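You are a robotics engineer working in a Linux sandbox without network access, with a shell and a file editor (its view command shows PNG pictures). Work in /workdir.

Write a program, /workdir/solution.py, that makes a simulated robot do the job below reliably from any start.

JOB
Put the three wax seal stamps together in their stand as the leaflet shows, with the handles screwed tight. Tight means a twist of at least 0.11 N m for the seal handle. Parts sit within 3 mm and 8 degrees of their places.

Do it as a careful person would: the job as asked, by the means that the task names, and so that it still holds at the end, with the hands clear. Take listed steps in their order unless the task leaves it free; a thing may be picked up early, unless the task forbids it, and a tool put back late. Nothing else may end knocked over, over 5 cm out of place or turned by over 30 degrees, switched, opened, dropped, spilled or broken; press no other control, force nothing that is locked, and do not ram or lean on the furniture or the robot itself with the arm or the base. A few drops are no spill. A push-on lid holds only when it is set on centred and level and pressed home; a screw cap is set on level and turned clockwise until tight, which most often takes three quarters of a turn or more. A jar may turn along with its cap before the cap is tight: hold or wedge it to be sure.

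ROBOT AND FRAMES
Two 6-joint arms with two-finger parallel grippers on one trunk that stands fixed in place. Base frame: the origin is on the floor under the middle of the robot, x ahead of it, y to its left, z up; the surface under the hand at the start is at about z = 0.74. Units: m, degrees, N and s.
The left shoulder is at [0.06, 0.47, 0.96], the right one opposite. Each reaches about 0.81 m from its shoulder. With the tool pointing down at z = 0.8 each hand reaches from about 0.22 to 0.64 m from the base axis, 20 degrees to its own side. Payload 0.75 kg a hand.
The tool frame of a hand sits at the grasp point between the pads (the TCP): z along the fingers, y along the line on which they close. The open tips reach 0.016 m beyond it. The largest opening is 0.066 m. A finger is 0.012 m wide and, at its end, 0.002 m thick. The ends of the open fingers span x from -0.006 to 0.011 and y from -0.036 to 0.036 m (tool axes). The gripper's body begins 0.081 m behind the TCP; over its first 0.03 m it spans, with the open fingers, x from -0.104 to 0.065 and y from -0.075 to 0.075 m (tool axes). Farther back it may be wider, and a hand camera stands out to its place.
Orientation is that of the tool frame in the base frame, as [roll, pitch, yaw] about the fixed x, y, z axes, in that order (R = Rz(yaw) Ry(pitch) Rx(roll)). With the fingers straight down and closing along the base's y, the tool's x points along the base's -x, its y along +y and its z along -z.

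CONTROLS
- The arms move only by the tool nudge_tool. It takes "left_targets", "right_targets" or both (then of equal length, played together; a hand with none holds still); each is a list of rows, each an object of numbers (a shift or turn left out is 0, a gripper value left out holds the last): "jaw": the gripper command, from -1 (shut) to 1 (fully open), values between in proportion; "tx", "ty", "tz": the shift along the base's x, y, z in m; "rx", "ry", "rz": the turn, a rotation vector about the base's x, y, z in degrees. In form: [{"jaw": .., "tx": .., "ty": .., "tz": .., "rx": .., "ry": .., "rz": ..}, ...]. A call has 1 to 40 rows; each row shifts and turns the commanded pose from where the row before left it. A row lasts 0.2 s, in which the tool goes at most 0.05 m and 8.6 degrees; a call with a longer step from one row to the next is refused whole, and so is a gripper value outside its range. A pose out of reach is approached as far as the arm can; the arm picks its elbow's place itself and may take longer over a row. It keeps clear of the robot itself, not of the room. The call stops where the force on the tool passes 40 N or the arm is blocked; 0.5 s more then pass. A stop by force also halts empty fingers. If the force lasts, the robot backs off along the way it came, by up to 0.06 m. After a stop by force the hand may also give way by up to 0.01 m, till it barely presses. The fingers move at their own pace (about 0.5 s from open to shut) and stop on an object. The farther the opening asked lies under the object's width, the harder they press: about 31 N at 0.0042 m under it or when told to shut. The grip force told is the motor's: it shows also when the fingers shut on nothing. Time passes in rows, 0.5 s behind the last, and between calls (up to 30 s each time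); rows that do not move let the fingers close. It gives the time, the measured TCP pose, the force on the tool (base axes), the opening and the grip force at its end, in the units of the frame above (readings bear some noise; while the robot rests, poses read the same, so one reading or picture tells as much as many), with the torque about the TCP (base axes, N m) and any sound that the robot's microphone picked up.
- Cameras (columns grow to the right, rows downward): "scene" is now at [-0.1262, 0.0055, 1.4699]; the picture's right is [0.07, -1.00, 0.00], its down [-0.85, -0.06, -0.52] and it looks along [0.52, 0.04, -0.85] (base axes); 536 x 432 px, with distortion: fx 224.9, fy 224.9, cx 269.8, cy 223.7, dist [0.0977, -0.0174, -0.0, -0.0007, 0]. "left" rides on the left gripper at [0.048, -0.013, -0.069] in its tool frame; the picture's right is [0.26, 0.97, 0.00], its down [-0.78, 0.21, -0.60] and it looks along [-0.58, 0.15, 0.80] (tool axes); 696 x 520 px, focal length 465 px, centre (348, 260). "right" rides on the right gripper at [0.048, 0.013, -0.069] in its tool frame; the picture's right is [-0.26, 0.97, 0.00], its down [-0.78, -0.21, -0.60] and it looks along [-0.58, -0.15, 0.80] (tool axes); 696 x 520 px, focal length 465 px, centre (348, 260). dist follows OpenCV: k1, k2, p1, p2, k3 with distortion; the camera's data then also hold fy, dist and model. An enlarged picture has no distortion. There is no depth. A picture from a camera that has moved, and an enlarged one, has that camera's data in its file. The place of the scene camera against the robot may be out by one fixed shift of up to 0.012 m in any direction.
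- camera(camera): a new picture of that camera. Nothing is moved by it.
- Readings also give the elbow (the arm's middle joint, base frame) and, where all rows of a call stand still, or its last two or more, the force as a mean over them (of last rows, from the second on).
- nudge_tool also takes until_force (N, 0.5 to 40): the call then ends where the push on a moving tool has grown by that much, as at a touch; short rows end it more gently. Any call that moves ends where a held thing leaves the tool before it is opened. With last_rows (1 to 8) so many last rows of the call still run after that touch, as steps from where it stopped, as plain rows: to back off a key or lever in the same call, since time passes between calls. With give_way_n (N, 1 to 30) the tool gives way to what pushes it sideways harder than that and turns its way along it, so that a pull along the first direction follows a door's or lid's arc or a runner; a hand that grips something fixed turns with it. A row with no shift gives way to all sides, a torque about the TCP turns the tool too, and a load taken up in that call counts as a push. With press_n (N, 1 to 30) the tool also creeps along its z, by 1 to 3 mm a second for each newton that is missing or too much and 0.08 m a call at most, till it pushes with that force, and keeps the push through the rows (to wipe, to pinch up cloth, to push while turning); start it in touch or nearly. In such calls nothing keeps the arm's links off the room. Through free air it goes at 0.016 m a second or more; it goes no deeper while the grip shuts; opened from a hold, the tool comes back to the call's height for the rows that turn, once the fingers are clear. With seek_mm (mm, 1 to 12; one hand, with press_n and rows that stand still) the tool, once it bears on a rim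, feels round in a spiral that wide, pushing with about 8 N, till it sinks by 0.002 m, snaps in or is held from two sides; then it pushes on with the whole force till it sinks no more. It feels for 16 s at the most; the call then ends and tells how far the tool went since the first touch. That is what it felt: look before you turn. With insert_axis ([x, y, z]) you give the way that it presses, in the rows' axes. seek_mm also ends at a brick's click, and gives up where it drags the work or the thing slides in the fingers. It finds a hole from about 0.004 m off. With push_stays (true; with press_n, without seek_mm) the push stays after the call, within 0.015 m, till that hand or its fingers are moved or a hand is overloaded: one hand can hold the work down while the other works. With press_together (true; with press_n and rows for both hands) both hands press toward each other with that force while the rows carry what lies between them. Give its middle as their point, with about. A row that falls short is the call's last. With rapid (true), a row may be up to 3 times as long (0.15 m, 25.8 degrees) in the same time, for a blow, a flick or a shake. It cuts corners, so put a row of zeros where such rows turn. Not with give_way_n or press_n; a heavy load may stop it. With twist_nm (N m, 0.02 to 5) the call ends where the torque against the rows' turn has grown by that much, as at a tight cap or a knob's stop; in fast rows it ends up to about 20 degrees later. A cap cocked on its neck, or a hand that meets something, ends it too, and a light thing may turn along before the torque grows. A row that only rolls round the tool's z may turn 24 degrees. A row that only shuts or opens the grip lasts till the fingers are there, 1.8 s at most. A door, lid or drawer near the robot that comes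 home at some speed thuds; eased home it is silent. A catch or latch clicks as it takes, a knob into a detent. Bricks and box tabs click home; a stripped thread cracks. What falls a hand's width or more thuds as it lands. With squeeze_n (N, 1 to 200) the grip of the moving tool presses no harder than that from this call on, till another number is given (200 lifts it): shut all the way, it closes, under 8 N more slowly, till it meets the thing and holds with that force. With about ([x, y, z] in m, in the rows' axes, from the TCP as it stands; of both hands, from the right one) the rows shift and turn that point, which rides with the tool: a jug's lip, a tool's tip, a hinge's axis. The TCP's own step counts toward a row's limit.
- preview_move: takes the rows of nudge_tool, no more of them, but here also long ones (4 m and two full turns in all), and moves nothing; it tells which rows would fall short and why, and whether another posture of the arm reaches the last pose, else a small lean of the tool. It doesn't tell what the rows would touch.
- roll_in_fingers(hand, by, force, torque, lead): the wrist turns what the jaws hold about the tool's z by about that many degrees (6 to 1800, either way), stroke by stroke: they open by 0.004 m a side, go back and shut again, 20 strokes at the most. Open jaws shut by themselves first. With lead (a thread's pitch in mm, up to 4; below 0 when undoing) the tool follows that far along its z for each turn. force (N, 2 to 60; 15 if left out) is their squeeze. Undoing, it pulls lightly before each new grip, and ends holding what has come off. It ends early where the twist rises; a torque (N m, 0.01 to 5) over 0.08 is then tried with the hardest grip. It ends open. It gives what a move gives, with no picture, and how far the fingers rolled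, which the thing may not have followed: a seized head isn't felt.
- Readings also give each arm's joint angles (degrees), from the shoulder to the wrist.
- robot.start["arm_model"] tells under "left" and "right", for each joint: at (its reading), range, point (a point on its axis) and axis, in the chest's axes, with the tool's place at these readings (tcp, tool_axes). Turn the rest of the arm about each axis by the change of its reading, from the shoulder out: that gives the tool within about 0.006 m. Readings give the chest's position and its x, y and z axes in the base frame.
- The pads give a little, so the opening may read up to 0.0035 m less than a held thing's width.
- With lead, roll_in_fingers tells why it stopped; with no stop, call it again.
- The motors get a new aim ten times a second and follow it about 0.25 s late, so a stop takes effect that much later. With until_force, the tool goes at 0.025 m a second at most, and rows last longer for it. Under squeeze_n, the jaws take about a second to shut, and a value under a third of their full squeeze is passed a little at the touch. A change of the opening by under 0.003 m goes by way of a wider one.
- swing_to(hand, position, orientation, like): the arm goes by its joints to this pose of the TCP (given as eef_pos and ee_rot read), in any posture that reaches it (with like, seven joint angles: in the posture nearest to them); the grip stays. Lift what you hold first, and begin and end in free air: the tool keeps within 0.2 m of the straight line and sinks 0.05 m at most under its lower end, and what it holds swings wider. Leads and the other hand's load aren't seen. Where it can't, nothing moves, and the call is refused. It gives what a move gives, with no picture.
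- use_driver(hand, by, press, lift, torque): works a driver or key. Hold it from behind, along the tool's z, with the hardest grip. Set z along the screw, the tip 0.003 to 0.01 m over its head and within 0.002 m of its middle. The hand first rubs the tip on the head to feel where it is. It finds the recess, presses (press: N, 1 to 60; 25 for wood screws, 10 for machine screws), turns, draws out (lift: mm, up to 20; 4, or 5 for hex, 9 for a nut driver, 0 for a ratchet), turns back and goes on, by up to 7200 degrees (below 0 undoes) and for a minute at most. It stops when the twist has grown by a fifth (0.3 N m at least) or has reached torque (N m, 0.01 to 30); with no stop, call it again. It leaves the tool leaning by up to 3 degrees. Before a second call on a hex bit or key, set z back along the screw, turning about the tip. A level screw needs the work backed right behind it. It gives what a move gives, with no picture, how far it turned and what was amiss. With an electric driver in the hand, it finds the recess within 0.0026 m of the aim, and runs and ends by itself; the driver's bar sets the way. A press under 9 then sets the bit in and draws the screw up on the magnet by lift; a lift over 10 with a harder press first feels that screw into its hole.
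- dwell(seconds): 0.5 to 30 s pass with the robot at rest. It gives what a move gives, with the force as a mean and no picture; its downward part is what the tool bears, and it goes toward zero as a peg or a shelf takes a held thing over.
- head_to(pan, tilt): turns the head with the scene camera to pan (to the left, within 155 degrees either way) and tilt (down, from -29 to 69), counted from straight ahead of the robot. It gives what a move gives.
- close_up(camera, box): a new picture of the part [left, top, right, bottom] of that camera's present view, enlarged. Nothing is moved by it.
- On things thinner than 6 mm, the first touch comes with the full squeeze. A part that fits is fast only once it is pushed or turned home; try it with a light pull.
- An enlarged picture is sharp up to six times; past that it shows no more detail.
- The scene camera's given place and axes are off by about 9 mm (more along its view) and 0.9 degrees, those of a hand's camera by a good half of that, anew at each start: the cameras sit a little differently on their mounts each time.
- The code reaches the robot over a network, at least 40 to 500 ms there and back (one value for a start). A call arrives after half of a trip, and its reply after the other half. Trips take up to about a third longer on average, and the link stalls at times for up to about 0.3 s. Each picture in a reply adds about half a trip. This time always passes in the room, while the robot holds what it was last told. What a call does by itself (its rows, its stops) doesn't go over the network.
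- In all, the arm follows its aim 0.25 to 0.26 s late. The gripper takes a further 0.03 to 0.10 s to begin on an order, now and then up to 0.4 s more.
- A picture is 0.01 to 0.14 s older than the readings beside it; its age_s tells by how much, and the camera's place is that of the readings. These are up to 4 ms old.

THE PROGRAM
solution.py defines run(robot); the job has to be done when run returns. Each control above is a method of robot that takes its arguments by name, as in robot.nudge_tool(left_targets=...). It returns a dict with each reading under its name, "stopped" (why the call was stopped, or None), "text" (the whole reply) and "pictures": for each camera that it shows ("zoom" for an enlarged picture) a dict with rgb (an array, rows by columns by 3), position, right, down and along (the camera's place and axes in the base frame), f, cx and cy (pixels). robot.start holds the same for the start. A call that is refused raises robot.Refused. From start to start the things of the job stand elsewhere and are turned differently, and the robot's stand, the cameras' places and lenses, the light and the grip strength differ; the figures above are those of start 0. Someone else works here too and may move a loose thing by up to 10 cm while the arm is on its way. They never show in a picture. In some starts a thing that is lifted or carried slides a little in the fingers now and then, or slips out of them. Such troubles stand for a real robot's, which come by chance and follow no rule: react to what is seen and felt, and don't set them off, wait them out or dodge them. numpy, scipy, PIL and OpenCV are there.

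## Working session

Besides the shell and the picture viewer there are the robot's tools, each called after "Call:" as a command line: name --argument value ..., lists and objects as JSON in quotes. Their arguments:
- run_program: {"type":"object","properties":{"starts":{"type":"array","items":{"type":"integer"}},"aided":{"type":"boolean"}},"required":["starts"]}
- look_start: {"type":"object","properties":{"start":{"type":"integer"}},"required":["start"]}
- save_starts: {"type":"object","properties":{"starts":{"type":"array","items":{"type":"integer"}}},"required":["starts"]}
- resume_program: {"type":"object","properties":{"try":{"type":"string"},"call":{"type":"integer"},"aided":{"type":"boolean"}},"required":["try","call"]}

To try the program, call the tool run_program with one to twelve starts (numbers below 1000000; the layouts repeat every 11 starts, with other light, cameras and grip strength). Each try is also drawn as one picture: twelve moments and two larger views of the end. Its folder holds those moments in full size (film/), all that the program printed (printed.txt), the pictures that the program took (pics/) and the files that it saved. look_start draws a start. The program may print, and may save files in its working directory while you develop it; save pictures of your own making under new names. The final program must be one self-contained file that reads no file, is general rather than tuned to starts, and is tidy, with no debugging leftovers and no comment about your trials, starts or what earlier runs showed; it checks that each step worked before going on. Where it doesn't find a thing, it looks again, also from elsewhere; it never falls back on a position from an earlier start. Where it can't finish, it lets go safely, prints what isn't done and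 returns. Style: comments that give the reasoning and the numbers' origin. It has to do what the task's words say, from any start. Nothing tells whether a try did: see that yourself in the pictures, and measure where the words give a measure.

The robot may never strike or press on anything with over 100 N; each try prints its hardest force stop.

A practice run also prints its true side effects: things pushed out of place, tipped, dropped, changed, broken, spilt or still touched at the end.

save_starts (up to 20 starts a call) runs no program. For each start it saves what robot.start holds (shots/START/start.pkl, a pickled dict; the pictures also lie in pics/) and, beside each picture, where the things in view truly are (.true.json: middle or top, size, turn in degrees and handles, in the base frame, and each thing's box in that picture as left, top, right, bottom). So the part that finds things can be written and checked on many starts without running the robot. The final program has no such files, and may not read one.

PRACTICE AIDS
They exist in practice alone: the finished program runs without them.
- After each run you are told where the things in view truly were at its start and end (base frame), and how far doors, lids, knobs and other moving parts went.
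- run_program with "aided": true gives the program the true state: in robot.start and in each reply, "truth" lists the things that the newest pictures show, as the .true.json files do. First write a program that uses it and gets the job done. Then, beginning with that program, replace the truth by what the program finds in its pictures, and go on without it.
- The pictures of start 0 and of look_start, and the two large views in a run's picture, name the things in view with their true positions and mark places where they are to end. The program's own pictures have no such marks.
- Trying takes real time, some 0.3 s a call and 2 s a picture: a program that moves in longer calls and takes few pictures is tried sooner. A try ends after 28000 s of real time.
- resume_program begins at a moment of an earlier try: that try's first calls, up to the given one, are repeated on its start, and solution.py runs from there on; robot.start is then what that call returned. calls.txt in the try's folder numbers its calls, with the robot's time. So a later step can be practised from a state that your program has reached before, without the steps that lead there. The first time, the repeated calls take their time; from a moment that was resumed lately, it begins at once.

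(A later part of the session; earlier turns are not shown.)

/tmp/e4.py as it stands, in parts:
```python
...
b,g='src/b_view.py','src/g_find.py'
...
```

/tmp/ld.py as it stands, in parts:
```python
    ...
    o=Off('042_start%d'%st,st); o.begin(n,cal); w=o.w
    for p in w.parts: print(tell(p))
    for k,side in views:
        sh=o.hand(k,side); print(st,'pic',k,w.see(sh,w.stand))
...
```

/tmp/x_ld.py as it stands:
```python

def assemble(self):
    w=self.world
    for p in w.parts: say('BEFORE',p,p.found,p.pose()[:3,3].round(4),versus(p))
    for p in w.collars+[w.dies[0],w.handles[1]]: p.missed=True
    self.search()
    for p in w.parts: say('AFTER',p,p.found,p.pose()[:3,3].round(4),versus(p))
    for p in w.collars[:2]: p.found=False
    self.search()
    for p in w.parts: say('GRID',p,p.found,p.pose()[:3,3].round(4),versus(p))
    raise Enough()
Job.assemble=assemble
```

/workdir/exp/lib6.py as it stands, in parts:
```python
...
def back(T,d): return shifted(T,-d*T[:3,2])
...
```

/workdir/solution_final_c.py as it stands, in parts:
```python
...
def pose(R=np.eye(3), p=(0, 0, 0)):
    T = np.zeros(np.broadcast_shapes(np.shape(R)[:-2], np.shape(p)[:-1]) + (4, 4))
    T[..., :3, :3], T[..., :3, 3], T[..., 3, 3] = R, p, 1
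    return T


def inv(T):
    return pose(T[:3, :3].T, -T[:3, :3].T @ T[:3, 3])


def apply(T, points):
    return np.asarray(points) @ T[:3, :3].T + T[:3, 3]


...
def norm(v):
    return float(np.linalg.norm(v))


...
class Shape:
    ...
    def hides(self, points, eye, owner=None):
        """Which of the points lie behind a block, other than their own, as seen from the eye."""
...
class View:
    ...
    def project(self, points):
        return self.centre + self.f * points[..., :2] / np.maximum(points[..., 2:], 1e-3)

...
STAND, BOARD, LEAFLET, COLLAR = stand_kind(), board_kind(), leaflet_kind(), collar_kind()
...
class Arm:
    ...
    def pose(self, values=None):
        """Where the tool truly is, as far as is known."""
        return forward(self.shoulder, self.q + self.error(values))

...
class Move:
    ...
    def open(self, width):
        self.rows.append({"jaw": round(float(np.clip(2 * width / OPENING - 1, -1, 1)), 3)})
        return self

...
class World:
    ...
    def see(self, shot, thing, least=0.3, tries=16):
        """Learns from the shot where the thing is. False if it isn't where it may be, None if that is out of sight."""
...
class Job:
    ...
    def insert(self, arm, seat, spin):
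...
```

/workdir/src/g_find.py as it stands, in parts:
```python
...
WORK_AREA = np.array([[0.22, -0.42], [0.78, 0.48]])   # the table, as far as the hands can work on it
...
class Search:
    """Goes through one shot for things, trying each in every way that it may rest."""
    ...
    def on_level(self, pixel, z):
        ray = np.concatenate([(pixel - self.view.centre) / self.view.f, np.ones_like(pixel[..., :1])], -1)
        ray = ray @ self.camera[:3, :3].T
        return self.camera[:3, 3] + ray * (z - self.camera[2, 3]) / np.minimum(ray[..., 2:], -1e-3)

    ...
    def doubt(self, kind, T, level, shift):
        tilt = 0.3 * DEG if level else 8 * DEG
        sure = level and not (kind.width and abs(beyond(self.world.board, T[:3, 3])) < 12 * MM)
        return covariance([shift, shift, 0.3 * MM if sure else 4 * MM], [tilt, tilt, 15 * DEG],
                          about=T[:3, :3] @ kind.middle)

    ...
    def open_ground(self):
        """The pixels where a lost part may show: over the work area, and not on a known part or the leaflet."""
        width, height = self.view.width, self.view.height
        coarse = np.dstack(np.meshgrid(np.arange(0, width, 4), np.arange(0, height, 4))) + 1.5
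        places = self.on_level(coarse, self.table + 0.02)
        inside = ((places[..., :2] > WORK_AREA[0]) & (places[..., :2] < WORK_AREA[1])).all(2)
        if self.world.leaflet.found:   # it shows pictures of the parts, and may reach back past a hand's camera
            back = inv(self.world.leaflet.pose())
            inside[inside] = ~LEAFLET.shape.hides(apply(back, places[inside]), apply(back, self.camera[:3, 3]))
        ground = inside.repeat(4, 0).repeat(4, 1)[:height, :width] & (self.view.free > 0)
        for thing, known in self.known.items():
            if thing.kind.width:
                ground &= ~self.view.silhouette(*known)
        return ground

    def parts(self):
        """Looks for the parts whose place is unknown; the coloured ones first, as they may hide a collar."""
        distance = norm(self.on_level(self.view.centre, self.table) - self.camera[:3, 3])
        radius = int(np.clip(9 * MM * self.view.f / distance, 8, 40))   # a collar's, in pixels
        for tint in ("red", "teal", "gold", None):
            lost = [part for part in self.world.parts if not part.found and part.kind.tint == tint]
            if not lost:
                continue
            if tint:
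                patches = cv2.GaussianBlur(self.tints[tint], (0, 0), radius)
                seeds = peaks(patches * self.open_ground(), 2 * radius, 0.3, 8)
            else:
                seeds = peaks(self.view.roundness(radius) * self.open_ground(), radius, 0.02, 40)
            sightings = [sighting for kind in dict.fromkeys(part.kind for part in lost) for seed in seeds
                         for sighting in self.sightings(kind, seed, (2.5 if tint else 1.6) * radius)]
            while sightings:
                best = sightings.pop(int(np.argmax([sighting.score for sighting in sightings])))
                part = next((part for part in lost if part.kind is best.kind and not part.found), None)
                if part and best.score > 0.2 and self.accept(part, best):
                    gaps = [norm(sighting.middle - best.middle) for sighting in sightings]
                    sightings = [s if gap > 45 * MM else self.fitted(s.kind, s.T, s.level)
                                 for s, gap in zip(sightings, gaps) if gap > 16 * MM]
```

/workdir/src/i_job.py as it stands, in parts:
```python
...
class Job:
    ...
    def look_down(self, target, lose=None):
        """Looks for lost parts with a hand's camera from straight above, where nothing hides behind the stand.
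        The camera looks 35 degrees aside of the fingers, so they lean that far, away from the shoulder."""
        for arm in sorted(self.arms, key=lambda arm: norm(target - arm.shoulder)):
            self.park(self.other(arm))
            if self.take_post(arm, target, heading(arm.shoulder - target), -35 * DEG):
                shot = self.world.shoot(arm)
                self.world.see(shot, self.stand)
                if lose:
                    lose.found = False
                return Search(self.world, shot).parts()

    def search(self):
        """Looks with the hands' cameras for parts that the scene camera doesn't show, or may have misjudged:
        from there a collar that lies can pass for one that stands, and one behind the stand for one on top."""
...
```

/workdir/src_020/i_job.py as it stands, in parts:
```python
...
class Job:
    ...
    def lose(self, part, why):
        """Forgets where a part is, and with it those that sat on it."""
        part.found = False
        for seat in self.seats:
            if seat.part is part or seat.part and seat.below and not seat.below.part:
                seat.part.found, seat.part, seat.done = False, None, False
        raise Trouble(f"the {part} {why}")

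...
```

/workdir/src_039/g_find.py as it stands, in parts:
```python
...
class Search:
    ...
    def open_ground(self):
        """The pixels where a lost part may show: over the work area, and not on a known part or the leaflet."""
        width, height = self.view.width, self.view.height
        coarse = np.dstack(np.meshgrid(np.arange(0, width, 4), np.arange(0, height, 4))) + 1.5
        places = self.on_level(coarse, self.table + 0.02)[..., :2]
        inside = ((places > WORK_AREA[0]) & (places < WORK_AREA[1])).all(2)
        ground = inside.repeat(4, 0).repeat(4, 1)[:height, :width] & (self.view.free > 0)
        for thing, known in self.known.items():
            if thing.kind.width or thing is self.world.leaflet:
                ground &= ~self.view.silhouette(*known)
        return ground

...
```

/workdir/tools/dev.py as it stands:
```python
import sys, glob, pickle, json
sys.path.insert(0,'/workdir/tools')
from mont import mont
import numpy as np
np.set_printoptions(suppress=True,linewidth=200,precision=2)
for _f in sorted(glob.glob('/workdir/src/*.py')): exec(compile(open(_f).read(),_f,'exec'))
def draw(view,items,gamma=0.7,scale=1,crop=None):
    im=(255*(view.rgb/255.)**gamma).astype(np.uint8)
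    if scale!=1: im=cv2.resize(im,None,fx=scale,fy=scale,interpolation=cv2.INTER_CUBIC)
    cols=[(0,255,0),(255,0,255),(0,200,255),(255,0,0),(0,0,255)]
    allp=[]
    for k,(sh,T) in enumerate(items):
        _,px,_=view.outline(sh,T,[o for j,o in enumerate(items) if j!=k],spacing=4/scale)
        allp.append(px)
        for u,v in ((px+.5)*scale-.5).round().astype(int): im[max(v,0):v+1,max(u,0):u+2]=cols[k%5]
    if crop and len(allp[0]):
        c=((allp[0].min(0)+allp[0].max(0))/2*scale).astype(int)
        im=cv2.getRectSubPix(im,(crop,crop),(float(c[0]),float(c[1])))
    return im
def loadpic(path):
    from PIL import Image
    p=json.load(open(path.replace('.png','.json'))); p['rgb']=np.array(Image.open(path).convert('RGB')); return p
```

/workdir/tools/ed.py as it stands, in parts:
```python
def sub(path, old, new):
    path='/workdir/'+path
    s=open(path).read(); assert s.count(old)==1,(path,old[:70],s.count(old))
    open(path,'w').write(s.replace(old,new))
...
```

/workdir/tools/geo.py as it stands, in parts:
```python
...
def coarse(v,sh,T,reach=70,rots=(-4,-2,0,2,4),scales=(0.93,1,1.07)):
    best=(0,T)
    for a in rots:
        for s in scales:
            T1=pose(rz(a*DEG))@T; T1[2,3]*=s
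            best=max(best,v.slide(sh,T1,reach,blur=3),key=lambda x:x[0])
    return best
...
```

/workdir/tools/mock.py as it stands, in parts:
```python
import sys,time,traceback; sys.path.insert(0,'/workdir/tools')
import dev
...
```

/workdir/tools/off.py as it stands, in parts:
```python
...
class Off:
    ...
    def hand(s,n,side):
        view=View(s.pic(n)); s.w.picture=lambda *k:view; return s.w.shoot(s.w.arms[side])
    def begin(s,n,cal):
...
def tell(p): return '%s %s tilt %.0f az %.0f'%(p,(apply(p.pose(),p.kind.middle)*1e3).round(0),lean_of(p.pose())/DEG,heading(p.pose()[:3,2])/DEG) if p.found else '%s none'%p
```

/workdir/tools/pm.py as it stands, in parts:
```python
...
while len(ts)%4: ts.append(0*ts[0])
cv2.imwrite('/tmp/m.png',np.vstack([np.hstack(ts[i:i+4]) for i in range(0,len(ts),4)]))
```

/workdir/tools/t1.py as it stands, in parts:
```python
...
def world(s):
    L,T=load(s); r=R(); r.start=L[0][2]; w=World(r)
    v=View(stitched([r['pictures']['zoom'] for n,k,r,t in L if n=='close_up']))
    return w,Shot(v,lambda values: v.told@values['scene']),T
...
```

```bash
cd /workdir && cp /tmp/m.png /tmp/ground.png && cat > /tmp/ld2.py <<'EOF'
import sys; sys.path.insert(0,'/workdir/tools')
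from off import *
import copy
RUNS={209:(5,[(16,18,22,25),(29,31,35,39)],[(44,1),(49,0),(54,1),(57,1),(62,0),(67,0)]),
      107:(5,[(14,16,20,23),(27,29,33,36)],[(41,0),(46,1),(51,0),(53,0),(56,0),(59,0)]),
      203:(4,[(15,17,21,24),(28,30,34,36)],[(42,1),(44,1),(49,0),(54,1),(59,0),(61,0)])}
_acc=Search.accept
ims=[]
for st,(n,cal,views) in RUNS.items():
    Search.accept=_acc
    o=Off('042_start%d'%st,st); o.begin(n,cal); w=o.w
    for k,side in views:
        sh=o.hand(k,side); w.see(sh,w.stand)
        def px(p): return sh.view.project(apply(inv(sh.camera(w.belief.value)),apply(p.pose(),p.kind.middle)))
        p=max(w.collars,key=lambda p:norm(px(p)-[348,260]))
        saved={a:(dict(b) if isinstance(b,dict) else list(b) if isinstance(b,list) else b.copy() if hasattr(b,'copy') else b) for a,b in vars(w.belief).items()}
        p.found=False
        def acc(se,t,s):
            r=_acc(se,t,s); print(st,k,r,'%.2f'%s.score,tell(t),s.level)
            if r:
                im=draw(sh.view,[(t.shape,se.back@t.pose())],crop=200); cv2.putText(im,'%d/%d %.2f'%(st,k,s.score),(3,15),0,.5,(255,0,0),1); ims.append(im)
            return r
        Search.accept=acc
        Search(w,sh).parts()
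        vars(w.belief).update(saved); p.found=True
while len(ims)%6: ims.append(0*ims[0])
g=cv2.resize(cv2.imread('/tmp/ground.png'),(1200,448))[...,::-1]
cv2.imwrite('/tmp/m.png',np.vstack([np.hstack(ims[i:i+6]) for i in range(0,len(ims),6)]+[g])[...,::-1])
EOF
python3 /tmp/ld2.py
```

```text
cal 22 True True
cal 25 True True
cal 35 True True
cal 39 True True
209 44 True 0.54 collar [ 473. -230.  754.] tilt 0 az -32 True
209 54 False 0.41 collar none True
209 54 False 0.41 collar none True
209 54 False 0.41 collar none True
209 54 True 0.25 collar [ 477. -231.  757.] tilt 84 az -11 False
209 57 True 0.26 collar [682. 120. 748.] tilt 88 az 13 False
209 62 True 0.27 collar [686.  64. 748.] tilt 84 az 1 False
209 67 True 0.32 collar [676. 159. 747.] tilt 83 az 6 False
cal 20 True True
cal 23 True True
cal 33 True True
cal 36 True True
107 53 True 0.33 collar [764. 160. 749.] tilt 78 az -7 False
107 59 True 0.31 collar [781. 110. 750.] tilt 92 az 72 False
cal 21 True True
cal 24 True True
cal 34 True True
cal 36 True True
203 42 True 0.45 collar [ 608. -190.  756.] tilt 0 az -38 True
203 44 True 0.40 collar [ 607. -190.  755.] tilt 0 az -51 True
203 49 True 0.33 collar [597. 322. 746.] tilt 0 az -92 True
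203 54 True 0.49 collar [ 607. -190.  755.] tilt 0 az 16 True
203 59 True 0.26 collar [598. 315. 747.] tilt 86 az 54 False
203 61 False 0.29 collar none False
203 61 True 0.29 collar [711. -51. 747.] tilt 93 az 34 False
```

View /tmp/m.png

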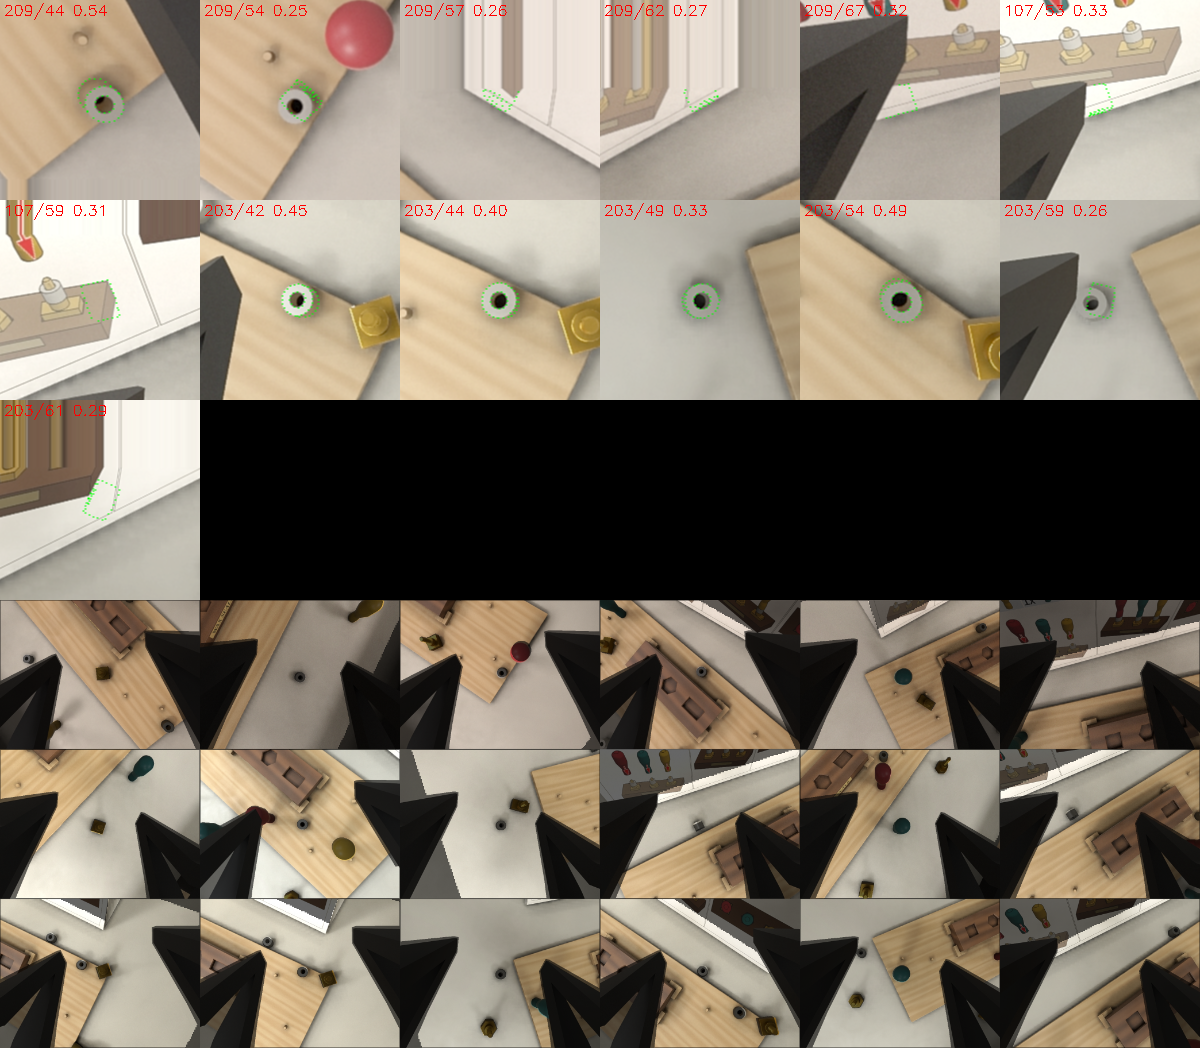

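```bash
cd /workdir && python3 - <<'EOF'
import sys; sys.path.insert(0,'tools')
from ed import sub
sub('src/g_find.py','''        places = self.on_level(coarse, self.table + 0.02)
        inside = ((places[..., :2] > WORK_AREA[0]) & (places[..., :2] < WORK_AREA[1])).all(2)
        if self.world.leaflet.found:   # it shows pictures of the parts, and may reach back past a hand's camera
            back = inv(self.world.leaflet.pose())
            inside[inside] = ~LEAFLET.shape.hides(apply(back, places[inside]), apply(back, self.camera[:3, 3]))
''','''        places = self.on_level(coarse, self.table + 0.02)[..., :2]
        inside = ((places > WORK_AREA[0]) & (places < WORK_AREA[1])).all(2)
        if self.world.leaflet.found:   # by rays, as it has no silhouette where it reaches back past a hand's camera
            back, ends = inv(self.world.leaflet.pose()), self.on_level(coarse[inside], self.table)
            inside[inside] = ~LEAFLET.shape.hides(apply(back, ends), apply(back, self.camera[:3, 3]))
''')
sub('src/g_find.py','''        for tint in ("red", "teal", "gold", None):
''','''        # The scene camera has all parts in view, so its best match counts. A hand's camera may have none:
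        # from so near a part scores 0.4 to 0.8, and stray lines score up to 0.3.
        least = 0.36 if self.shot.arm else 0.2
        for tint in ("red", "teal", "gold", None):
''')
sub('src/g_find.py','best.score > 0.2 and','best.score > least and')
sub('src/i_job.py','''                self.world.see(shot, self.stand)
                if lose:
                    lose.found = False
                return''','''                if lose:
                    lose.found = False
                for thing in self.world.things:   # lest one that is known be taken for one that is lost
                    if thing is self.stand or thing.kind.width and thing.loose:
                        self.world.see(shot, thing)
                return''')
EOF
sed -i 's/        p.found=False\n        def acc/XX/' /tmp/ld2.py
python3 - <<'EOF'
s=open('/tmp/ld.py').read()
s=s.replace("            Search(w,sh).parts()","""            for t in w.things:
                if t.kind.width: w.see(sh,t)
            Search(w,sh).parts()""").replace("for p in w.parts:\n            saved","for p in w.collars+w.dies:\n            saved").replace("    for p in w.parts: print(tell(p))\n","")
s=s.replace("Search.accept=acc\n","Search.accept=_acc\n")
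open('/tmp/ld.py','w').write(s)
EOF
sed -i 's/least = 0.36 if/least = 0.2 if/' src/g_find.py; time python3 /tmp/ld.py | grep -v ^cal;  sed -i 's/least = 0.2 if/least = 0.36 if/' src/g_find.py; grep -n "least = " src/g_find.py
```

```text
209 pic 44 True
   collar px [ 99. 206.]: True score 0.64 off 0 mm
   collar px [582. 438.]: True score 0.54 off 1 mm
   collar px [452. -14.]: False score 0.20 off 85 mm
   square die px [354. 254.]: True score 0.42 off 0 mm
209 pic 49 True
   collar px [347. 268.]: True score 0.55 off 1 mm
209 pic 54 None
   collar px [-115.  179.]: True score 0.22 off 215 mm
   collar px [356. 251.]: True score 0.67 off 1 mm
   collar px [ 127. -143.]: True score 0.22 off 116 mm
   square die px [101. 142.]: True score 0.48 off 2 mm
209 pic 57 True
   collar px [ 15. 498.]: True score 0.26 off 348 mm
   collar px [564. 781.]: True score 0.26 off 390 mm
   collar px [354. 251.]: True score 0.65 off 0 mm
   oblong die px [  6. 151.]: True score 0.47 off 1 mm
209 pic 62 True
   collar px [701. 455.]: True score 0.27 off 341 mm
   collar px [922. 122.]: True score 0.27 off 383 mm
   collar px [630.  97.]: True score 0.61 off 1 mm
   oblong die px [448. 359.]: True score 0.41 off 2 mm
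209 pic 67 True
   collar px [501. 814.]: False score 0.27 off 349 mm
   collar px [501. 814.]: True score 0.25 off 341 mm
   collar px [887. 437.]: False score 0.27 off 442 mm
   collar px [887. 437.]: True score 0.25 off 382 mm
   collar px [521. 333.]: False score 0.27 off 187 mm
   collar px [521. 333.]: True score 0.25 off 132 mm
107 pic 41 True
   square die px [345. 268.]: True score 0.40 off 2 mm
107 pic 46 True
   collar px [357. 261.]: True score 0.66 off 0 mm
   hexagonal die px [312. 538.]: True score 0.27 off 2 mm
107 pic 51 None
   collar px [350. 265.]: True score 0.60 off 1 mm
   oblong die px [424. 192.]: True score 0.40 off 1 mm
107 pic 53 True
   collar px [755. 318.]: True score 0.32 off 349 mm
   collar px [-75. 731.]: True score 0.32 off 279 mm
   collar px [344. 268.]: True score 0.58 off 3 mm
107 pic 56 True
   collar px [291.  25.]: True score 0.60 off 1 mm
   square die px [229. 497.]: True score 0.54 off 1 mm
   hexagonal die px [503.  49.]: True score 0.39 off 1 mm
107 pic 59 True
   collar px [698. 231.]: True score 0.27 off 297 mm
   collar px [-167.  778.]: True score 0.27 off 342 mm
   collar px [251. 227.]: True score 0.51 off 3 mm
203 pic 42 True
   collar px [283. 231.]: True score 0.67 off 3 mm
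   collar px [-278.  -33.]: True score 0.31 off 529 mm
   collar px [179. 138.]: True score 0.70 off 1 mm
   square die px [356. 251.]: True score 0.41 off 4 mm
203 pic 44 True
   collar px [356. 256.]: True score 0.66 off 2 mm
   collar px [-260.  -30.]: True score 0.26 off 373 mm
   collar px [237. 152.]: True score 0.71 off 1 mm
   square die px [443. 279.]: True score 0.55 off 2 mm
203 pic 49 None
   collar px [1036.   26.]: True score 0.25 off 418 mm
   collar px [350. 263.]: True score 0.58 off 1 mm
   collar px [910.  30.]: True score 0.25 off 324 mm
   hexagonal die px [311. 458.]: True score 0.50 off 1 mm
203 pic 54 True
   collar px [482. 396.]: True score 0.66 off 1 mm
   collar px [-129.  -19.]: True score 0.29 off 514 mm
   collar px [357. 253.]: True score 0.67 off 1 mm
   square die px [590. 451.]: True score 0.49 off 2 mm
203 pic 59 True
   collar px [842. -95.]: True score 0.30 off 505 mm
   collar px [214. 190.]: True score 0.56 off 1 mm
   collar px [725. -77.]: True score 0.30 off 414 mm
   hexagonal die px [192. 360.]: True score 0.47 off 1 mm
203 pic 61 True
   collar px [739.  72.]: True score 0.31 off 324 mm
   collar px [-57. 650.]: True score 0.31 off 235 mm
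   collar px [604. 116.]: True score 0.66 off 1 mm
164:        least = 0.36 if self.shot.arm else 0.2
real	2m11.884s
user	2m9.023s
sys	0m0.641s
```

```bash
cd /workdir && grep -n "least = " -B3 -A3 src/g_find.py && grep -n "def look_down" -A32 src/i_job.py && ./mk.sh /tmp/x_ld.py && python3 -m py_compile solution.py && echo ok
```

```text
161-        radius = int(np.clip(9 * MM * self.view.f / distance, 8, 40))   # a collar's, in pixels
162-        # The scene camera has all parts in view, so its best match counts. A hand's camera may have none:
163-        # from so near a part scores 0.4 to 0.8, and stray lines score up to 0.3.
164:        least = 0.36 if self.shot.arm else 0.2
165-        for tint in ("red", "teal", "gold", None):
166-            lost = [part for part in self.world.parts if not part.found and part.kind.tint == tint]
167-            if not lost:
139:    def look_down(self, target, lose=None):
140-        """Looks for lost parts with a hand's camera from straight above, where nothing hides behind the stand.
141-        The camera looks 35 degrees aside of the fingers, so they lean that far, away from the shoulder."""
142-        for arm in sorted(self.arms, key=lambda arm: norm(target - arm.shoulder)):
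143-            self.park(self.other(arm))
144-            if self.take_post(arm, target, heading(arm.shoulder - target), -35 * DEG):
145-                shot = self.world.shoot(arm)
146-                if lose:
147-                    lose.found = False
148-                for thing in self.world.things:   # lest one that is known be taken for one that is lost
149-                    if thing is self.stand or thing.kind.width and thing.loose:
150-                        self.world.see(shot, thing)
151-                return Search(self.world, shot).parts()
152-
153-    def search(self):
154-        """Looks with the hands' cameras for parts that the scene camera doesn't show, or may have misjudged:
155-        from there a collar that lies can pass for one that stands, and one behind the stand for one on top."""
156-        parts = self.world.parts
157-        doubted = [part for part in parts if part.loose and (part.missed or beyond(self.stand, part.pose()[:3, 3]) < 0)]
158-        for part in doubted:
159-            self.look_down(apply(part.pose(), part.kind.middle), lose=part)
160-        for x, y in itertools.product((0.64, 0.48, 0.32), (0.08, -0.08, 0.3, -0.28)):
161-            if not all(part.found for part in parts):
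162-                self.look_down(np.array([x, y, self.world.table]))
163-        for part in doubted:   # if it shows nowhere else, the scene camera has the last word
164-            part.found, part.missed = True, False
165-
166-    def miss(self, part, why):
167-        """A loose part's place is forgotten; one in a seat or a hand will be looked into."""
168-        part.found, part.missed = not part.loose, True
169-        raise Trouble(f"the {part} {why}")
170-
171-    def see_stamp(self, shot, seat):
ok
```

Call:
run_program --starts '[209,107,204]' --aided true

```text
start 209: the program ran to its end; ended at 212 s after 64 calls; force stops 0; side effects: none; picture: runs/043_start209/film.png
truly, at the start (base frame, m): square seal die middle [0.457, -0.084, 0.77], turned -126.0 degrees; seal collar middle [0.597, -0.006, 0.755], turned 13.0 degrees; hexagonal seal die middle [0.267, 0.261, 0.761], turned 69.0 degrees; seal collar middle [0.351, 0.055, 0.746], turned -98.0 degrees; oblong seal die middle [0.505, 0.195, 0.77], turned 31.0 degrees; seal collar middle [0.481, -0.233, 0.755], turned -68.0 degrees; seal handle middle [0.526, -0.244, 0.785], turned -120.0 degrees; seal handle middle [0.578, 0.224, 0.785], turned 124.0 degrees; seal handle middle [0.307, -0.098, 0.776], turned -71.0 degrees; seal project board middle [0.515, 0.02, 0.748], turned -90.0 degrees; seal stand middle [0.54, 0.02, 0.76], turned -90.0 degrees
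truly, at the end (base frame, m): square seal die middle [0.457, -0.084, 0.77], turned -126.0 degrees; seal collar middle [0.597, -0.006, 0.755], turned 13.0 degrees; hexagonal seal die middle [0.267, 0.261, 0.761], turned 69.0 degrees; seal collar middle [0.351, 0.055, 0.746], turned -98.0 degrees; oblong seal die middle [0.505, 0.195, 0.77], turned 31.0 degrees; seal collar middle [0.481, -0.233, 0.755], turned -68.0 degrees; seal handle middle [0.526, -0.244, 0.785], turned -120.0 degrees; seal handle middle [0.578, 0.224, 0.785], turned 124.0 degrees; seal handle middle [0.307, -0.098, 0.776], turned -71.0 degrees; seal stand middle [0.54, 0.02, 0.76], turned -90.0 degrees; seal project board middle [0.515, 0.02, 0.748], turned -90.0 degrees; wax seal leaflet middle [0.788, 0.019, 0.873], turned -84.0 degrees
ENOUGH
sim 211 s, 64 calls, 28 pictures, cpu 24

start 107: the program ran to its end; ended at 132 s after 50 calls; force stops 0; side effects: none; picture: runs/043_start107/film.png
truly, at the start (base frame, m): square seal die middle [0.408, 0.143, 0.761], turned 114.0 degrees; seal collar middle [0.537, -0.104, 0.755], turned -111.0 degrees; hexagonal seal die middle [0.416, -0.178, 0.761], turned 40.0 degrees; seal collar middle [0.58, 0.378, 0.746], turned -174.0 degrees; oblong seal die middle [0.605, 0.33, 0.761], turned -121.0 degrees; seal collar middle [0.682, 0.12, 0.748], turned -91.0 degrees; seal handle middle [0.504, -0.048, 0.785], turned -34.0 degrees; seal handle middle [0.424, 0.01, 0.776], turned 61.0 degrees; seal handle middle [0.552, -0.174, 0.785], turned 72.0 degrees; seal project board middle [0.565, 0.02, 0.748], turned -90.0 degrees; seal stand middle [0.59, 0.02, 0.76], turned -90.0 degrees
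truly, at the end (base frame, m): square seal die middle [0.408, 0.143, 0.761], turned 114.0 degrees; hexagonal seal die middle [0.416, -0.178, 0.761], turned 40.0 degrees; seal collar middle [0.58, 0.378, 0.746], turned -174.0 degrees; oblong seal die middle [0.605, 0.33, 0.761], turned -121.0 degrees; seal collar middle [0.682, 0.12, 0.748], turned -91.0 degrees; seal handle middle [0.504, -0.048, 0.785], turned -34.0 degrees; seal handle middle [0.424, 0.01, 0.776], turned 61.0 degrees; seal handle middle [0.552, -0.174, 0.785], turned 72.0 degrees; seal stand middle [0.59, 0.02, 0.76], turned -90.0 degrees; seal project board middle [0.565, 0.02, 0.748], turned -90.0 degrees; wax seal leaflet middle [0.839, 0.024, 0.873], turned -94.0 degrees
ENOUGH
sim 132 s, 50 calls, 23 pictures, cpu 21

start 204: the program ran to its end; ended at 192 s after 59 calls; force stops 0; side effects: none; picture: runs/043_start204/film.png
truly, at the start (base frame, m): square seal die middle [0.516, 0.219, 0.77], turned 88.0 degrees; seal collar middle [0.532, -0.129, 0.755], turned -12.0 degrees; hexagonal seal die middle [0.356, -0.123, 0.761], turned -100.0 degrees; seal collar middle [0.571, 0.212, 0.755], turned 135.0 degrees; oblong seal die middle [0.369, -0.011, 0.761], turned 115.0 degrees; seal collar middle [0.384, -0.196, 0.746], turned 180.0 degrees; seal handle middle [0.561, -0.234, 0.785], turned 24.0 degrees; seal handle middle [0.337, 0.158, 0.776], turned -169.0 degrees; seal handle middle [0.47, 0.109, 0.785], turned -163.0 degrees; seal stand middle [0.54, 0.02, 0.76], turned -90.0 degrees; seal project board middle [0.515, 0.02, 0.748], turned -90.0 degrees
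truly, at the end (base frame, m): square seal die middle [0.516, 0.219, 0.77], turned 88.0 degrees; seal collar middle [0.532, -0.129, 0.755], turned -12.0 degrees; hexagonal seal die middle [0.356, -0.123, 0.761], turned -100.0 degrees; seal collar middle [0.571, 0.212, 0.755], turned 135.0 degrees; oblong seal die middle [0.369, -0.011, 0.761], turned 115.0 degrees; seal collar middle [0.384, -0.196, 0.746], turned 180.0 degrees; seal handle middle [0.561, -0.234, 0.785], turned 24.0 degrees; seal handle middle [0.337, 0.158, 0.776], turned -169.0 degrees; seal handle middle [0.47, 0.109, 0.785], turned -163.0 degrees; wax seal leaflet middle [0.76, -0.021, 0.873], turned -97.0 degrees; seal stand middle [0.54, 0.02, 0.76], turned -90.0 degrees; seal project board middle [0.515, 0.02, 0.748], turned -90.0 degrees
ENOUGH
sim 192 s, 59 calls, 26 pictures, cpu 22
```

```bash
cd /workdir; for s in 209 107 204; do echo == $s; grep -E "BEFORE collar|AFTER collar|GRID|STOP|REACH|REFUSED|Traceback" runs/043_start$s/dbg.txt | cut -c1-110; grep -c look_down runs/043_start$s/dbg.txt; done
```

```text
== 209
[32 61s] BEFORE collar True [0.34 0.06 0.74] err [-7.9  1.9 -0.3] tilt 0/0 yaw -1/-98.0
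[32 61s] BEFORE collar True [ 0.47 -0.23  0.75] err [-7.   2.2 -0.5] tilt 0/0 yaw -0/-68.0
[32 61s] BEFORE collar True [ 0.59 -0.    0.75] err [-7.9  2.6 -0.3] tilt 0/0 yaw 1/13.0
[45 113s] AFTER collar True [0.34 0.06 0.74] err [-8.1  3.4 -1.5] tilt 0/0 yaw -1/-98.0
[45 113s] AFTER collar True [ 0.47 -0.23  0.75] err [-8.1  3.3 -2.5] tilt 0/0 yaw -2/-68.0
[45 113s] AFTER collar True [ 0.59 -0.    0.75] err [-7.8  3.8 -1.5] tilt 0/0 yaw 1/13.0
[64 211s] GRID square die True [ 0.45 -0.08  0.75] err [-8.1  3.6 -2.6] tilt 0/0 yaw 54/-126.0
[64 211s] GRID hexagonal die True [0.26 0.27 0.74] err [-8.1  4.2 -2.5] tilt 0/0 yaw 40/69.0
[64 211s] GRID oblong die True [0.5  0.2  0.75] err [-8.3  4.4 -2.6] tilt 0/0 yaw 121/31.0
[64 211s] GRID collar True [0.34 0.06 0.74] err [-7.9  3.  -1.9] tilt 0/0 yaw -0/-98.0
[64 211s] GRID collar True [ 0.47 -0.23  0.75] err [-7.8  3.3 -1.9] tilt 0/0 yaw 0/-68.0
[64 211s] GRID collar True [ 0.59 -0.    0.75] err [-7.9  3.9 -1.9] tilt 0/0 yaw 0/13.0
[64 211s] GRID red handle True [ 0.52 -0.24  0.75] err [-7.7  3.4 -2.4] tilt 0/0 yaw 3/-120.0
[64 211s] GRID teal handle True [0.57 0.23 0.75] err [-8.2  4.7 -2.4] tilt 0/0 yaw 0/124.0
[64 211s] GRID yellow handle True [ 0.3  -0.09  0.74] err [-8.4  3.5 -2.3] tilt 0/0 yaw 1/-71.0
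11
== 107
[30 55s] BEFORE collar True [ 0.54 -0.11  0.75] err [ 1.4 -5.9  0.9] tilt 0/0 yaw 0/-111.0
[30 55s] BEFORE collar True [0.58 0.37 0.74] err [ 3.7 -6.5  0.9] tilt 0/0 yaw -1/-174.0
[30 55s] BEFORE collar True [0.66 0.11 0.75] err [-18.5  -8.7   7.9] tilt 0/90 yaw 1/-91.0
[42 98s] AFTER collar True [ 0.54 -0.11  0.75] err [ 2.4 -5.5 -0.9] tilt 0/0 yaw -2/-111.0
[42 98s] AFTER collar True [0.59 0.37 0.74] err [ 49.  476.3  -9.9] tilt 0/0 yaw -0/-111.0
[42 98s] AFTER collar True [0.68 0.11 0.75] err [150.  217.8  -7.7] tilt 88/0 yaw -177/-111.0
[50 132s] GRID square die True [0.41 0.14 0.74] err [ 2.9 -5.1 -1.1] tilt 0/0 yaw 25/114.0
[50 132s] GRID hexagonal die True [ 0.42 -0.18  0.74] err [ 0.8 -5.3 -0.9] tilt 0/0 yaw 9/40.0
[50 132s] GRID oblong die True [0.61 0.32 0.74] err [ 5.  -6.4 -1.1] tilt 0/0 yaw 148/-121.0
[50 132s] GRID collar True [ 0.54 -0.11  0.75] err [ 1.5 -6.6 -0.5] tilt 0/0 yaw 0/-111.0
[50 132s] GRID collar True [0.59 0.37 0.74] err [ 5.6 -5.8 -0.5] tilt 0/0 yaw 0/-174.0
[50 132s] GRID collar True [0.68 0.11 0.75] err [ 4.2 -7.2 -0.5] tilt 87/90 yaw -173/-91.0
[50 132s] GRID red handle True [ 0.51 -0.05  0.75] err [ 1.8 -6.  -1.1] tilt 0/0 yaw 1/-34.0
[50 132s] GRID teal handle True [0.43 0.   0.74] err [ 1.9 -5.4 -1. ] tilt 0/0 yaw 0/61.0
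[50 132s] GRID yellow handle True [ 0.55 -0.18  0.75] err [ 0.4 -6.3 -1. ] tilt 0/0 yaw 3/72.0
8
== 204
[32 59s] BEFORE collar True [ 0.52 -0.13  0.75] err [-7.4  2.   1.9] tilt 0/0 yaw 1/-12.0
[32 59s] BEFORE collar True [0.56 0.21 0.75] err [-8.4  1.7  1.9] tilt 0/0 yaw 1/135.0
[32 59s] BEFORE collar True [ 0.38 -0.19  0.74] err [-6.5  1.2  1.9] tilt 0/0 yaw 2/180.0
[46 124s] AFTER collar True [ 0.52 -0.13  0.75] err [140.2  67.9  11.3] tilt 0/0 yaw 1/180.0
[46 124s] AFTER collar True [0.56 0.21 0.75] err [178.6 410.2  11.3] tilt 0/0 yaw -2/180.0
[46 124s] AFTER collar True [ 0.38 -0.2   0.74] err [-7.6  0.6  2.3] tilt 0/0 yaw -1/180.0
[59 192s] GRID square die True [0.51 0.22 0.75] err [-9.6  1.6  2. ] tilt 0/0 yaw -2/88.0
[59 192s] GRID hexagonal die True [ 0.35 -0.12  0.74] err [-9.3  1.   2. ] tilt 0/0 yaw -9/-100.0
[59 192s] GRID oblong die True [ 0.36 -0.01  0.74] err [-9.1  1.2  2. ] tilt 0/0 yaw 25/115.0
[59 192s] GRID collar True [0.56 0.21 0.75] err [-9.4  1.7  2.5] tilt 0/0 yaw 3/135.0
[59 192s] GRID collar True [ 0.68 -0.16  0.75] err [150.  -39.2  -4.9] tilt 101/0 yaw -56/-12.0
[59 192s] GRID collar True [ 0.37 -0.2   0.74] err [-9.1  0.3  2.5] tilt 0/0 yaw -1/180.0
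[59 192s] GRID red handle True [ 0.55 -0.23  0.75] err [-9.4  0.6  1.9] tilt 0/0 yaw -4/24.0
[59 192s] GRID teal handle True [0.33 0.16 0.74] err [-9.   1.1  2. ] tilt 0/0 yaw -1/-169.0
[59 192s] GRID yellow handle True [0.46 0.11 0.75] err [-9.6  1.1  2.1] tilt 0/0 yaw 2/-163.0
9
```

```bash
cd /workdir && grep -n "collar" runs/043_start204/dbg.txt | sed -n '1,200p' | awk -F'[][]' '$2+0>=47' | grep True | cut -c1-170 | head -20; ls runs/043_start204/pics | grep png | tr '\n' ' '
```

```text
117:[49 140s]     see True #79 l collar sup 0.65 n 66 sur 0.3 d [ 0.1 -0.1  0.4  0.2  0.1 -1.5] 0.0s err [-9.   2.6  2.3] tilt 0/0 yaw 3/135.0
135:[56 176s]     see True #93 l collar sup 0.76 n 65 sur 0.2 d [-0.2  0.3 -0.   0.1 -0.1 -2.4] 0.0s err [-9.2  1.8  2.6] tilt 0/0 yaw 3/135.0
151:[59 192s]     see True #107 r collar sup 0.42 n 54 sur 0.1 d [ 1.8  1.8 -0.3  1.5  0.7 -2.2] 0.0s err [150.  -39.2  -4.9] tilt 101/0 yaw -56/-12.0
157:[59 192s] GRID collar True [0.56 0.21 0.75] err [-9.4  1.7  2.5] tilt 0/0 yaw 3/135.0
158:[59 192s] GRID collar True [ 0.68 -0.16  0.75] err [150.  -39.2  -4.9] tilt 101/0 yaw -56/-12.0
159:[59 192s] GRID collar True [ 0.37 -0.2   0.74] err [-9.1  0.3  2.5] tilt 0/0 yaw -1/180.0
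000_left.png 000_right.png 000_scene.png 005_scene.png 006_zoom.png 007_zoom.png 008_zoom.png 009_zoom.png 010_zoom.png 011_zoom.png 012_zoom.png 013_zoom.png 016_left.png 018_left.png 022_left.png 024_left.png 029_right.png 031_right.png 035_right.png 038_right.png 043_left.png 048_right.png 053_left.png 058_right.png 062_left.png 067_left.png 073_right.png 077_left.png 081_right.png 
```

```bash
cd /workdir && python3 - <<'EOF'
import cv2,numpy as np
d='runs/043_start204/'
fs=[d+'fit107.jpg',d+'pics/073_right.png']
ims=[cv2.resize(cv2.imread(f),(696,520)) for f in fs]
cv2.imwrite('/tmp/m.png',np.hstack(ims))
EOF
sed -n 112,152p runs/043_start204/dbg.txt | grep -v "see None" | cut -c1-150
```

```text
[49 140s]     see True #79 l collar sup 0.65 n 66 sur 0.3 d [ 0.1 -0.1  0.4  0.2  0.1 -1.5] 0.0s err [-9.   2.6  2.3] tilt 0/0 yaw 3/135.0
[49 140s]   look_down -> None   cpu 1.0
[52 160s]   take_post -> True r [ 641.9 -114.2  902.9] az-135 l-45 bend48 w65.9 F[5. 3. 6.] M[-0.21  0.27  0.15]  cpu 0.1
[53 160s]     see True #80 r stand sup 0.69 n 121 sur 1.8 d [-0.2 -1.1 -1.3 -0.1 -0.4 -0. ] 0.1s 
[53 160s]   look_down -> None   cpu 0.8
[55 176s]   take_post -> True l [641.2 325.  902.8] az-180 l-35 bend69 w65.9 F[-2.  1.  4.] M[0.08 0.08 0.06]  cpu 0.1
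[56 176s]     see True #90 l square die sup 0.77 n 21 sur 1.9 d [-0.9 -0.5  0.6 -0.   0.2 -0.3] 0.1s err [-9.4  1.6  2. ] tilt 0/0 yaw -2/88.0
[56 176s]     see True #93 l collar sup 0.76 n 65 sur 0.2 d [-0.2  0.3 -0.   0.1 -0.1 -2.4] 0.0s err [-9.2  1.8  2.6] tilt 0/0 yaw 3/135.0
[56 176s]   look_down -> None   cpu 0.9
[58 192s]   take_post -> True r [ 643.6 -307.9  905.7] az-150 l-40 bend71 w65.9 F[4. 2. 6.] M[-0.1   0.28  0.12]  cpu 0.1
[59 192s]     see True #104 r red handle sup 0.78 n 75 sur 1.2 d [-0.2 -0.9 -0.2 -0.3 -0.5  1.2] 0.1s err [-9.4  0.6  1.9] tilt 0/0 yaw -4/24.0
[59 192s]     see True #107 r collar sup 0.42 n 54 sur 0.1 d [ 1.8  1.8 -0.3  1.5  0.7 -2.2] 0.0s err [150.  -39.2  -4.9] tilt 101/0 yaw -56/-12.0
[59 192s]   look_down -> None   cpu 0.9
```

View /tmp/m.png

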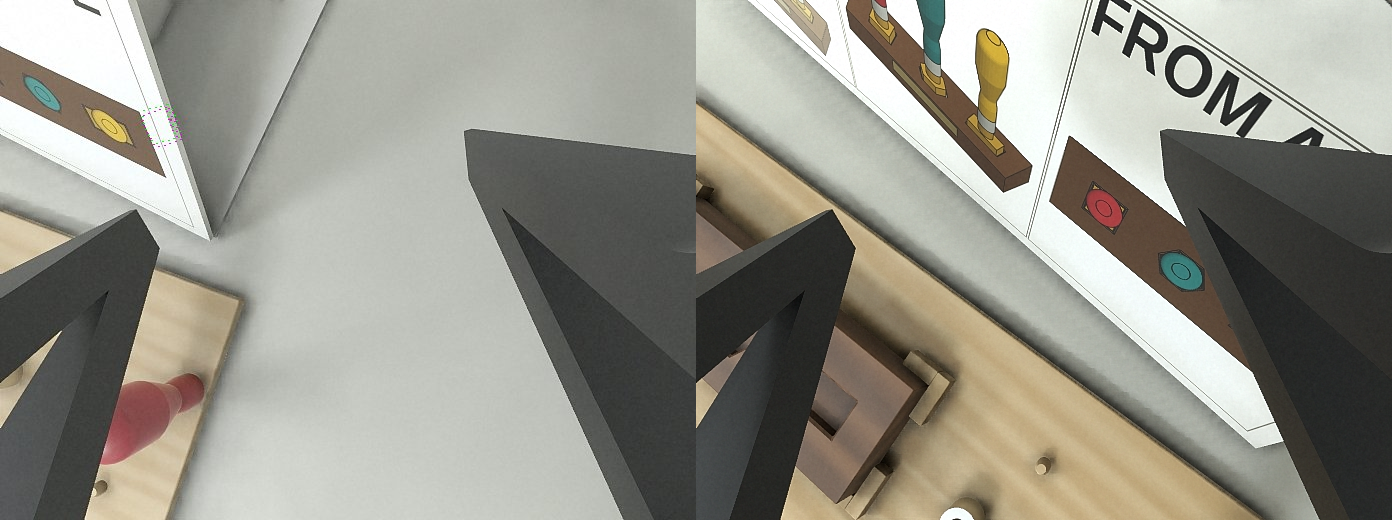

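```bash
cd /workdir && python3 - <<'EOF'
import sys; sys.path.insert(0,'tools')
from ed import sub
sub('src/g_find.py','''        # The scene camera has all parts in view, so its best match counts. A hand's camera may have none:
        # from so near a part scores 0.4 to 0.8, and stray lines score up to 0.3.
        least = 0.36 if self.shot.arm else 0.2
''','')
sub('src/g_find.py','''            if not lost:
                continue
''','''            if not lost:
                continue
            # The scene camera has all parts in view, so its best match counts. A hand's camera may have none.
            # From so near a collar scores over 0.5 and stray lines up to 0.4; colour leaves less room for doubt.
            least = 0.2 if not self.shot.arm else 0.33 if tint else 0.46
''')
EOF
cat src/*.py > solution.py && python3 -m py_compile solution.py && awk 'length>120' solution.py | wc -l && wc -l solution.py && cp solution.py solution_final_c.py && rm -rf src_044 && cp -r src src_044 && sed -n '/def parts/,$p' src/g_find.py
```

```text
0
2246 solution.py
    def parts(self):
        """Looks for the parts whose place is unknown; the coloured ones first, as they may hide a collar."""
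        distance = norm(self.on_level(self.view.centre, self.table) - self.camera[:3, 3])
        radius = int(np.clip(9 * MM * self.view.f / distance, 8, 40))   # a collar's, in pixels
        for tint in ("red", "teal", "gold", None):
            lost = [part for part in self.world.parts if not part.found and part.kind.tint == tint]
            if not lost:
                continue
            # The scene camera has all parts in view, so its best match counts. A hand's camera may have none.
            # From so near a collar scores over 0.5 and stray lines up to 0.4; colour leaves less room for doubt.
            least = 0.2 if not self.shot.arm else 0.33 if tint else 0.46
            if tint:
                patches = cv2.GaussianBlur(self.tints[tint], (0, 0), radius)
                seeds = peaks(patches * self.open_ground(), 2 * radius, 0.3, 8)
            else:
                seeds = peaks(self.view.roundness(radius) * self.open_ground(), radius, 0.02, 40)
            sightings = [sighting for kind in dict.fromkeys(part.kind for part in lost) for seed in seeds
                         for sighting in self.sightings(kind, seed, (2.5 if tint else 1.6) * radius)]
            while sightings:
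                best = sightings.pop(int(np.argmax([sighting.score for sighting in sightings])))
                part = next((part for part in lost if part.kind is best.kind and not part.found), None)
                if part and best.score > least and self.accept(part, best):
                    gaps = [norm(sighting.middle - best.middle) for sighting in sightings]
                    sightings = [s if gap > 45 * MM else self.fitted(s.kind, s.T, s.level)
                                 for s, gap in zip(sightings, gaps) if gap > 16 * MM]
```

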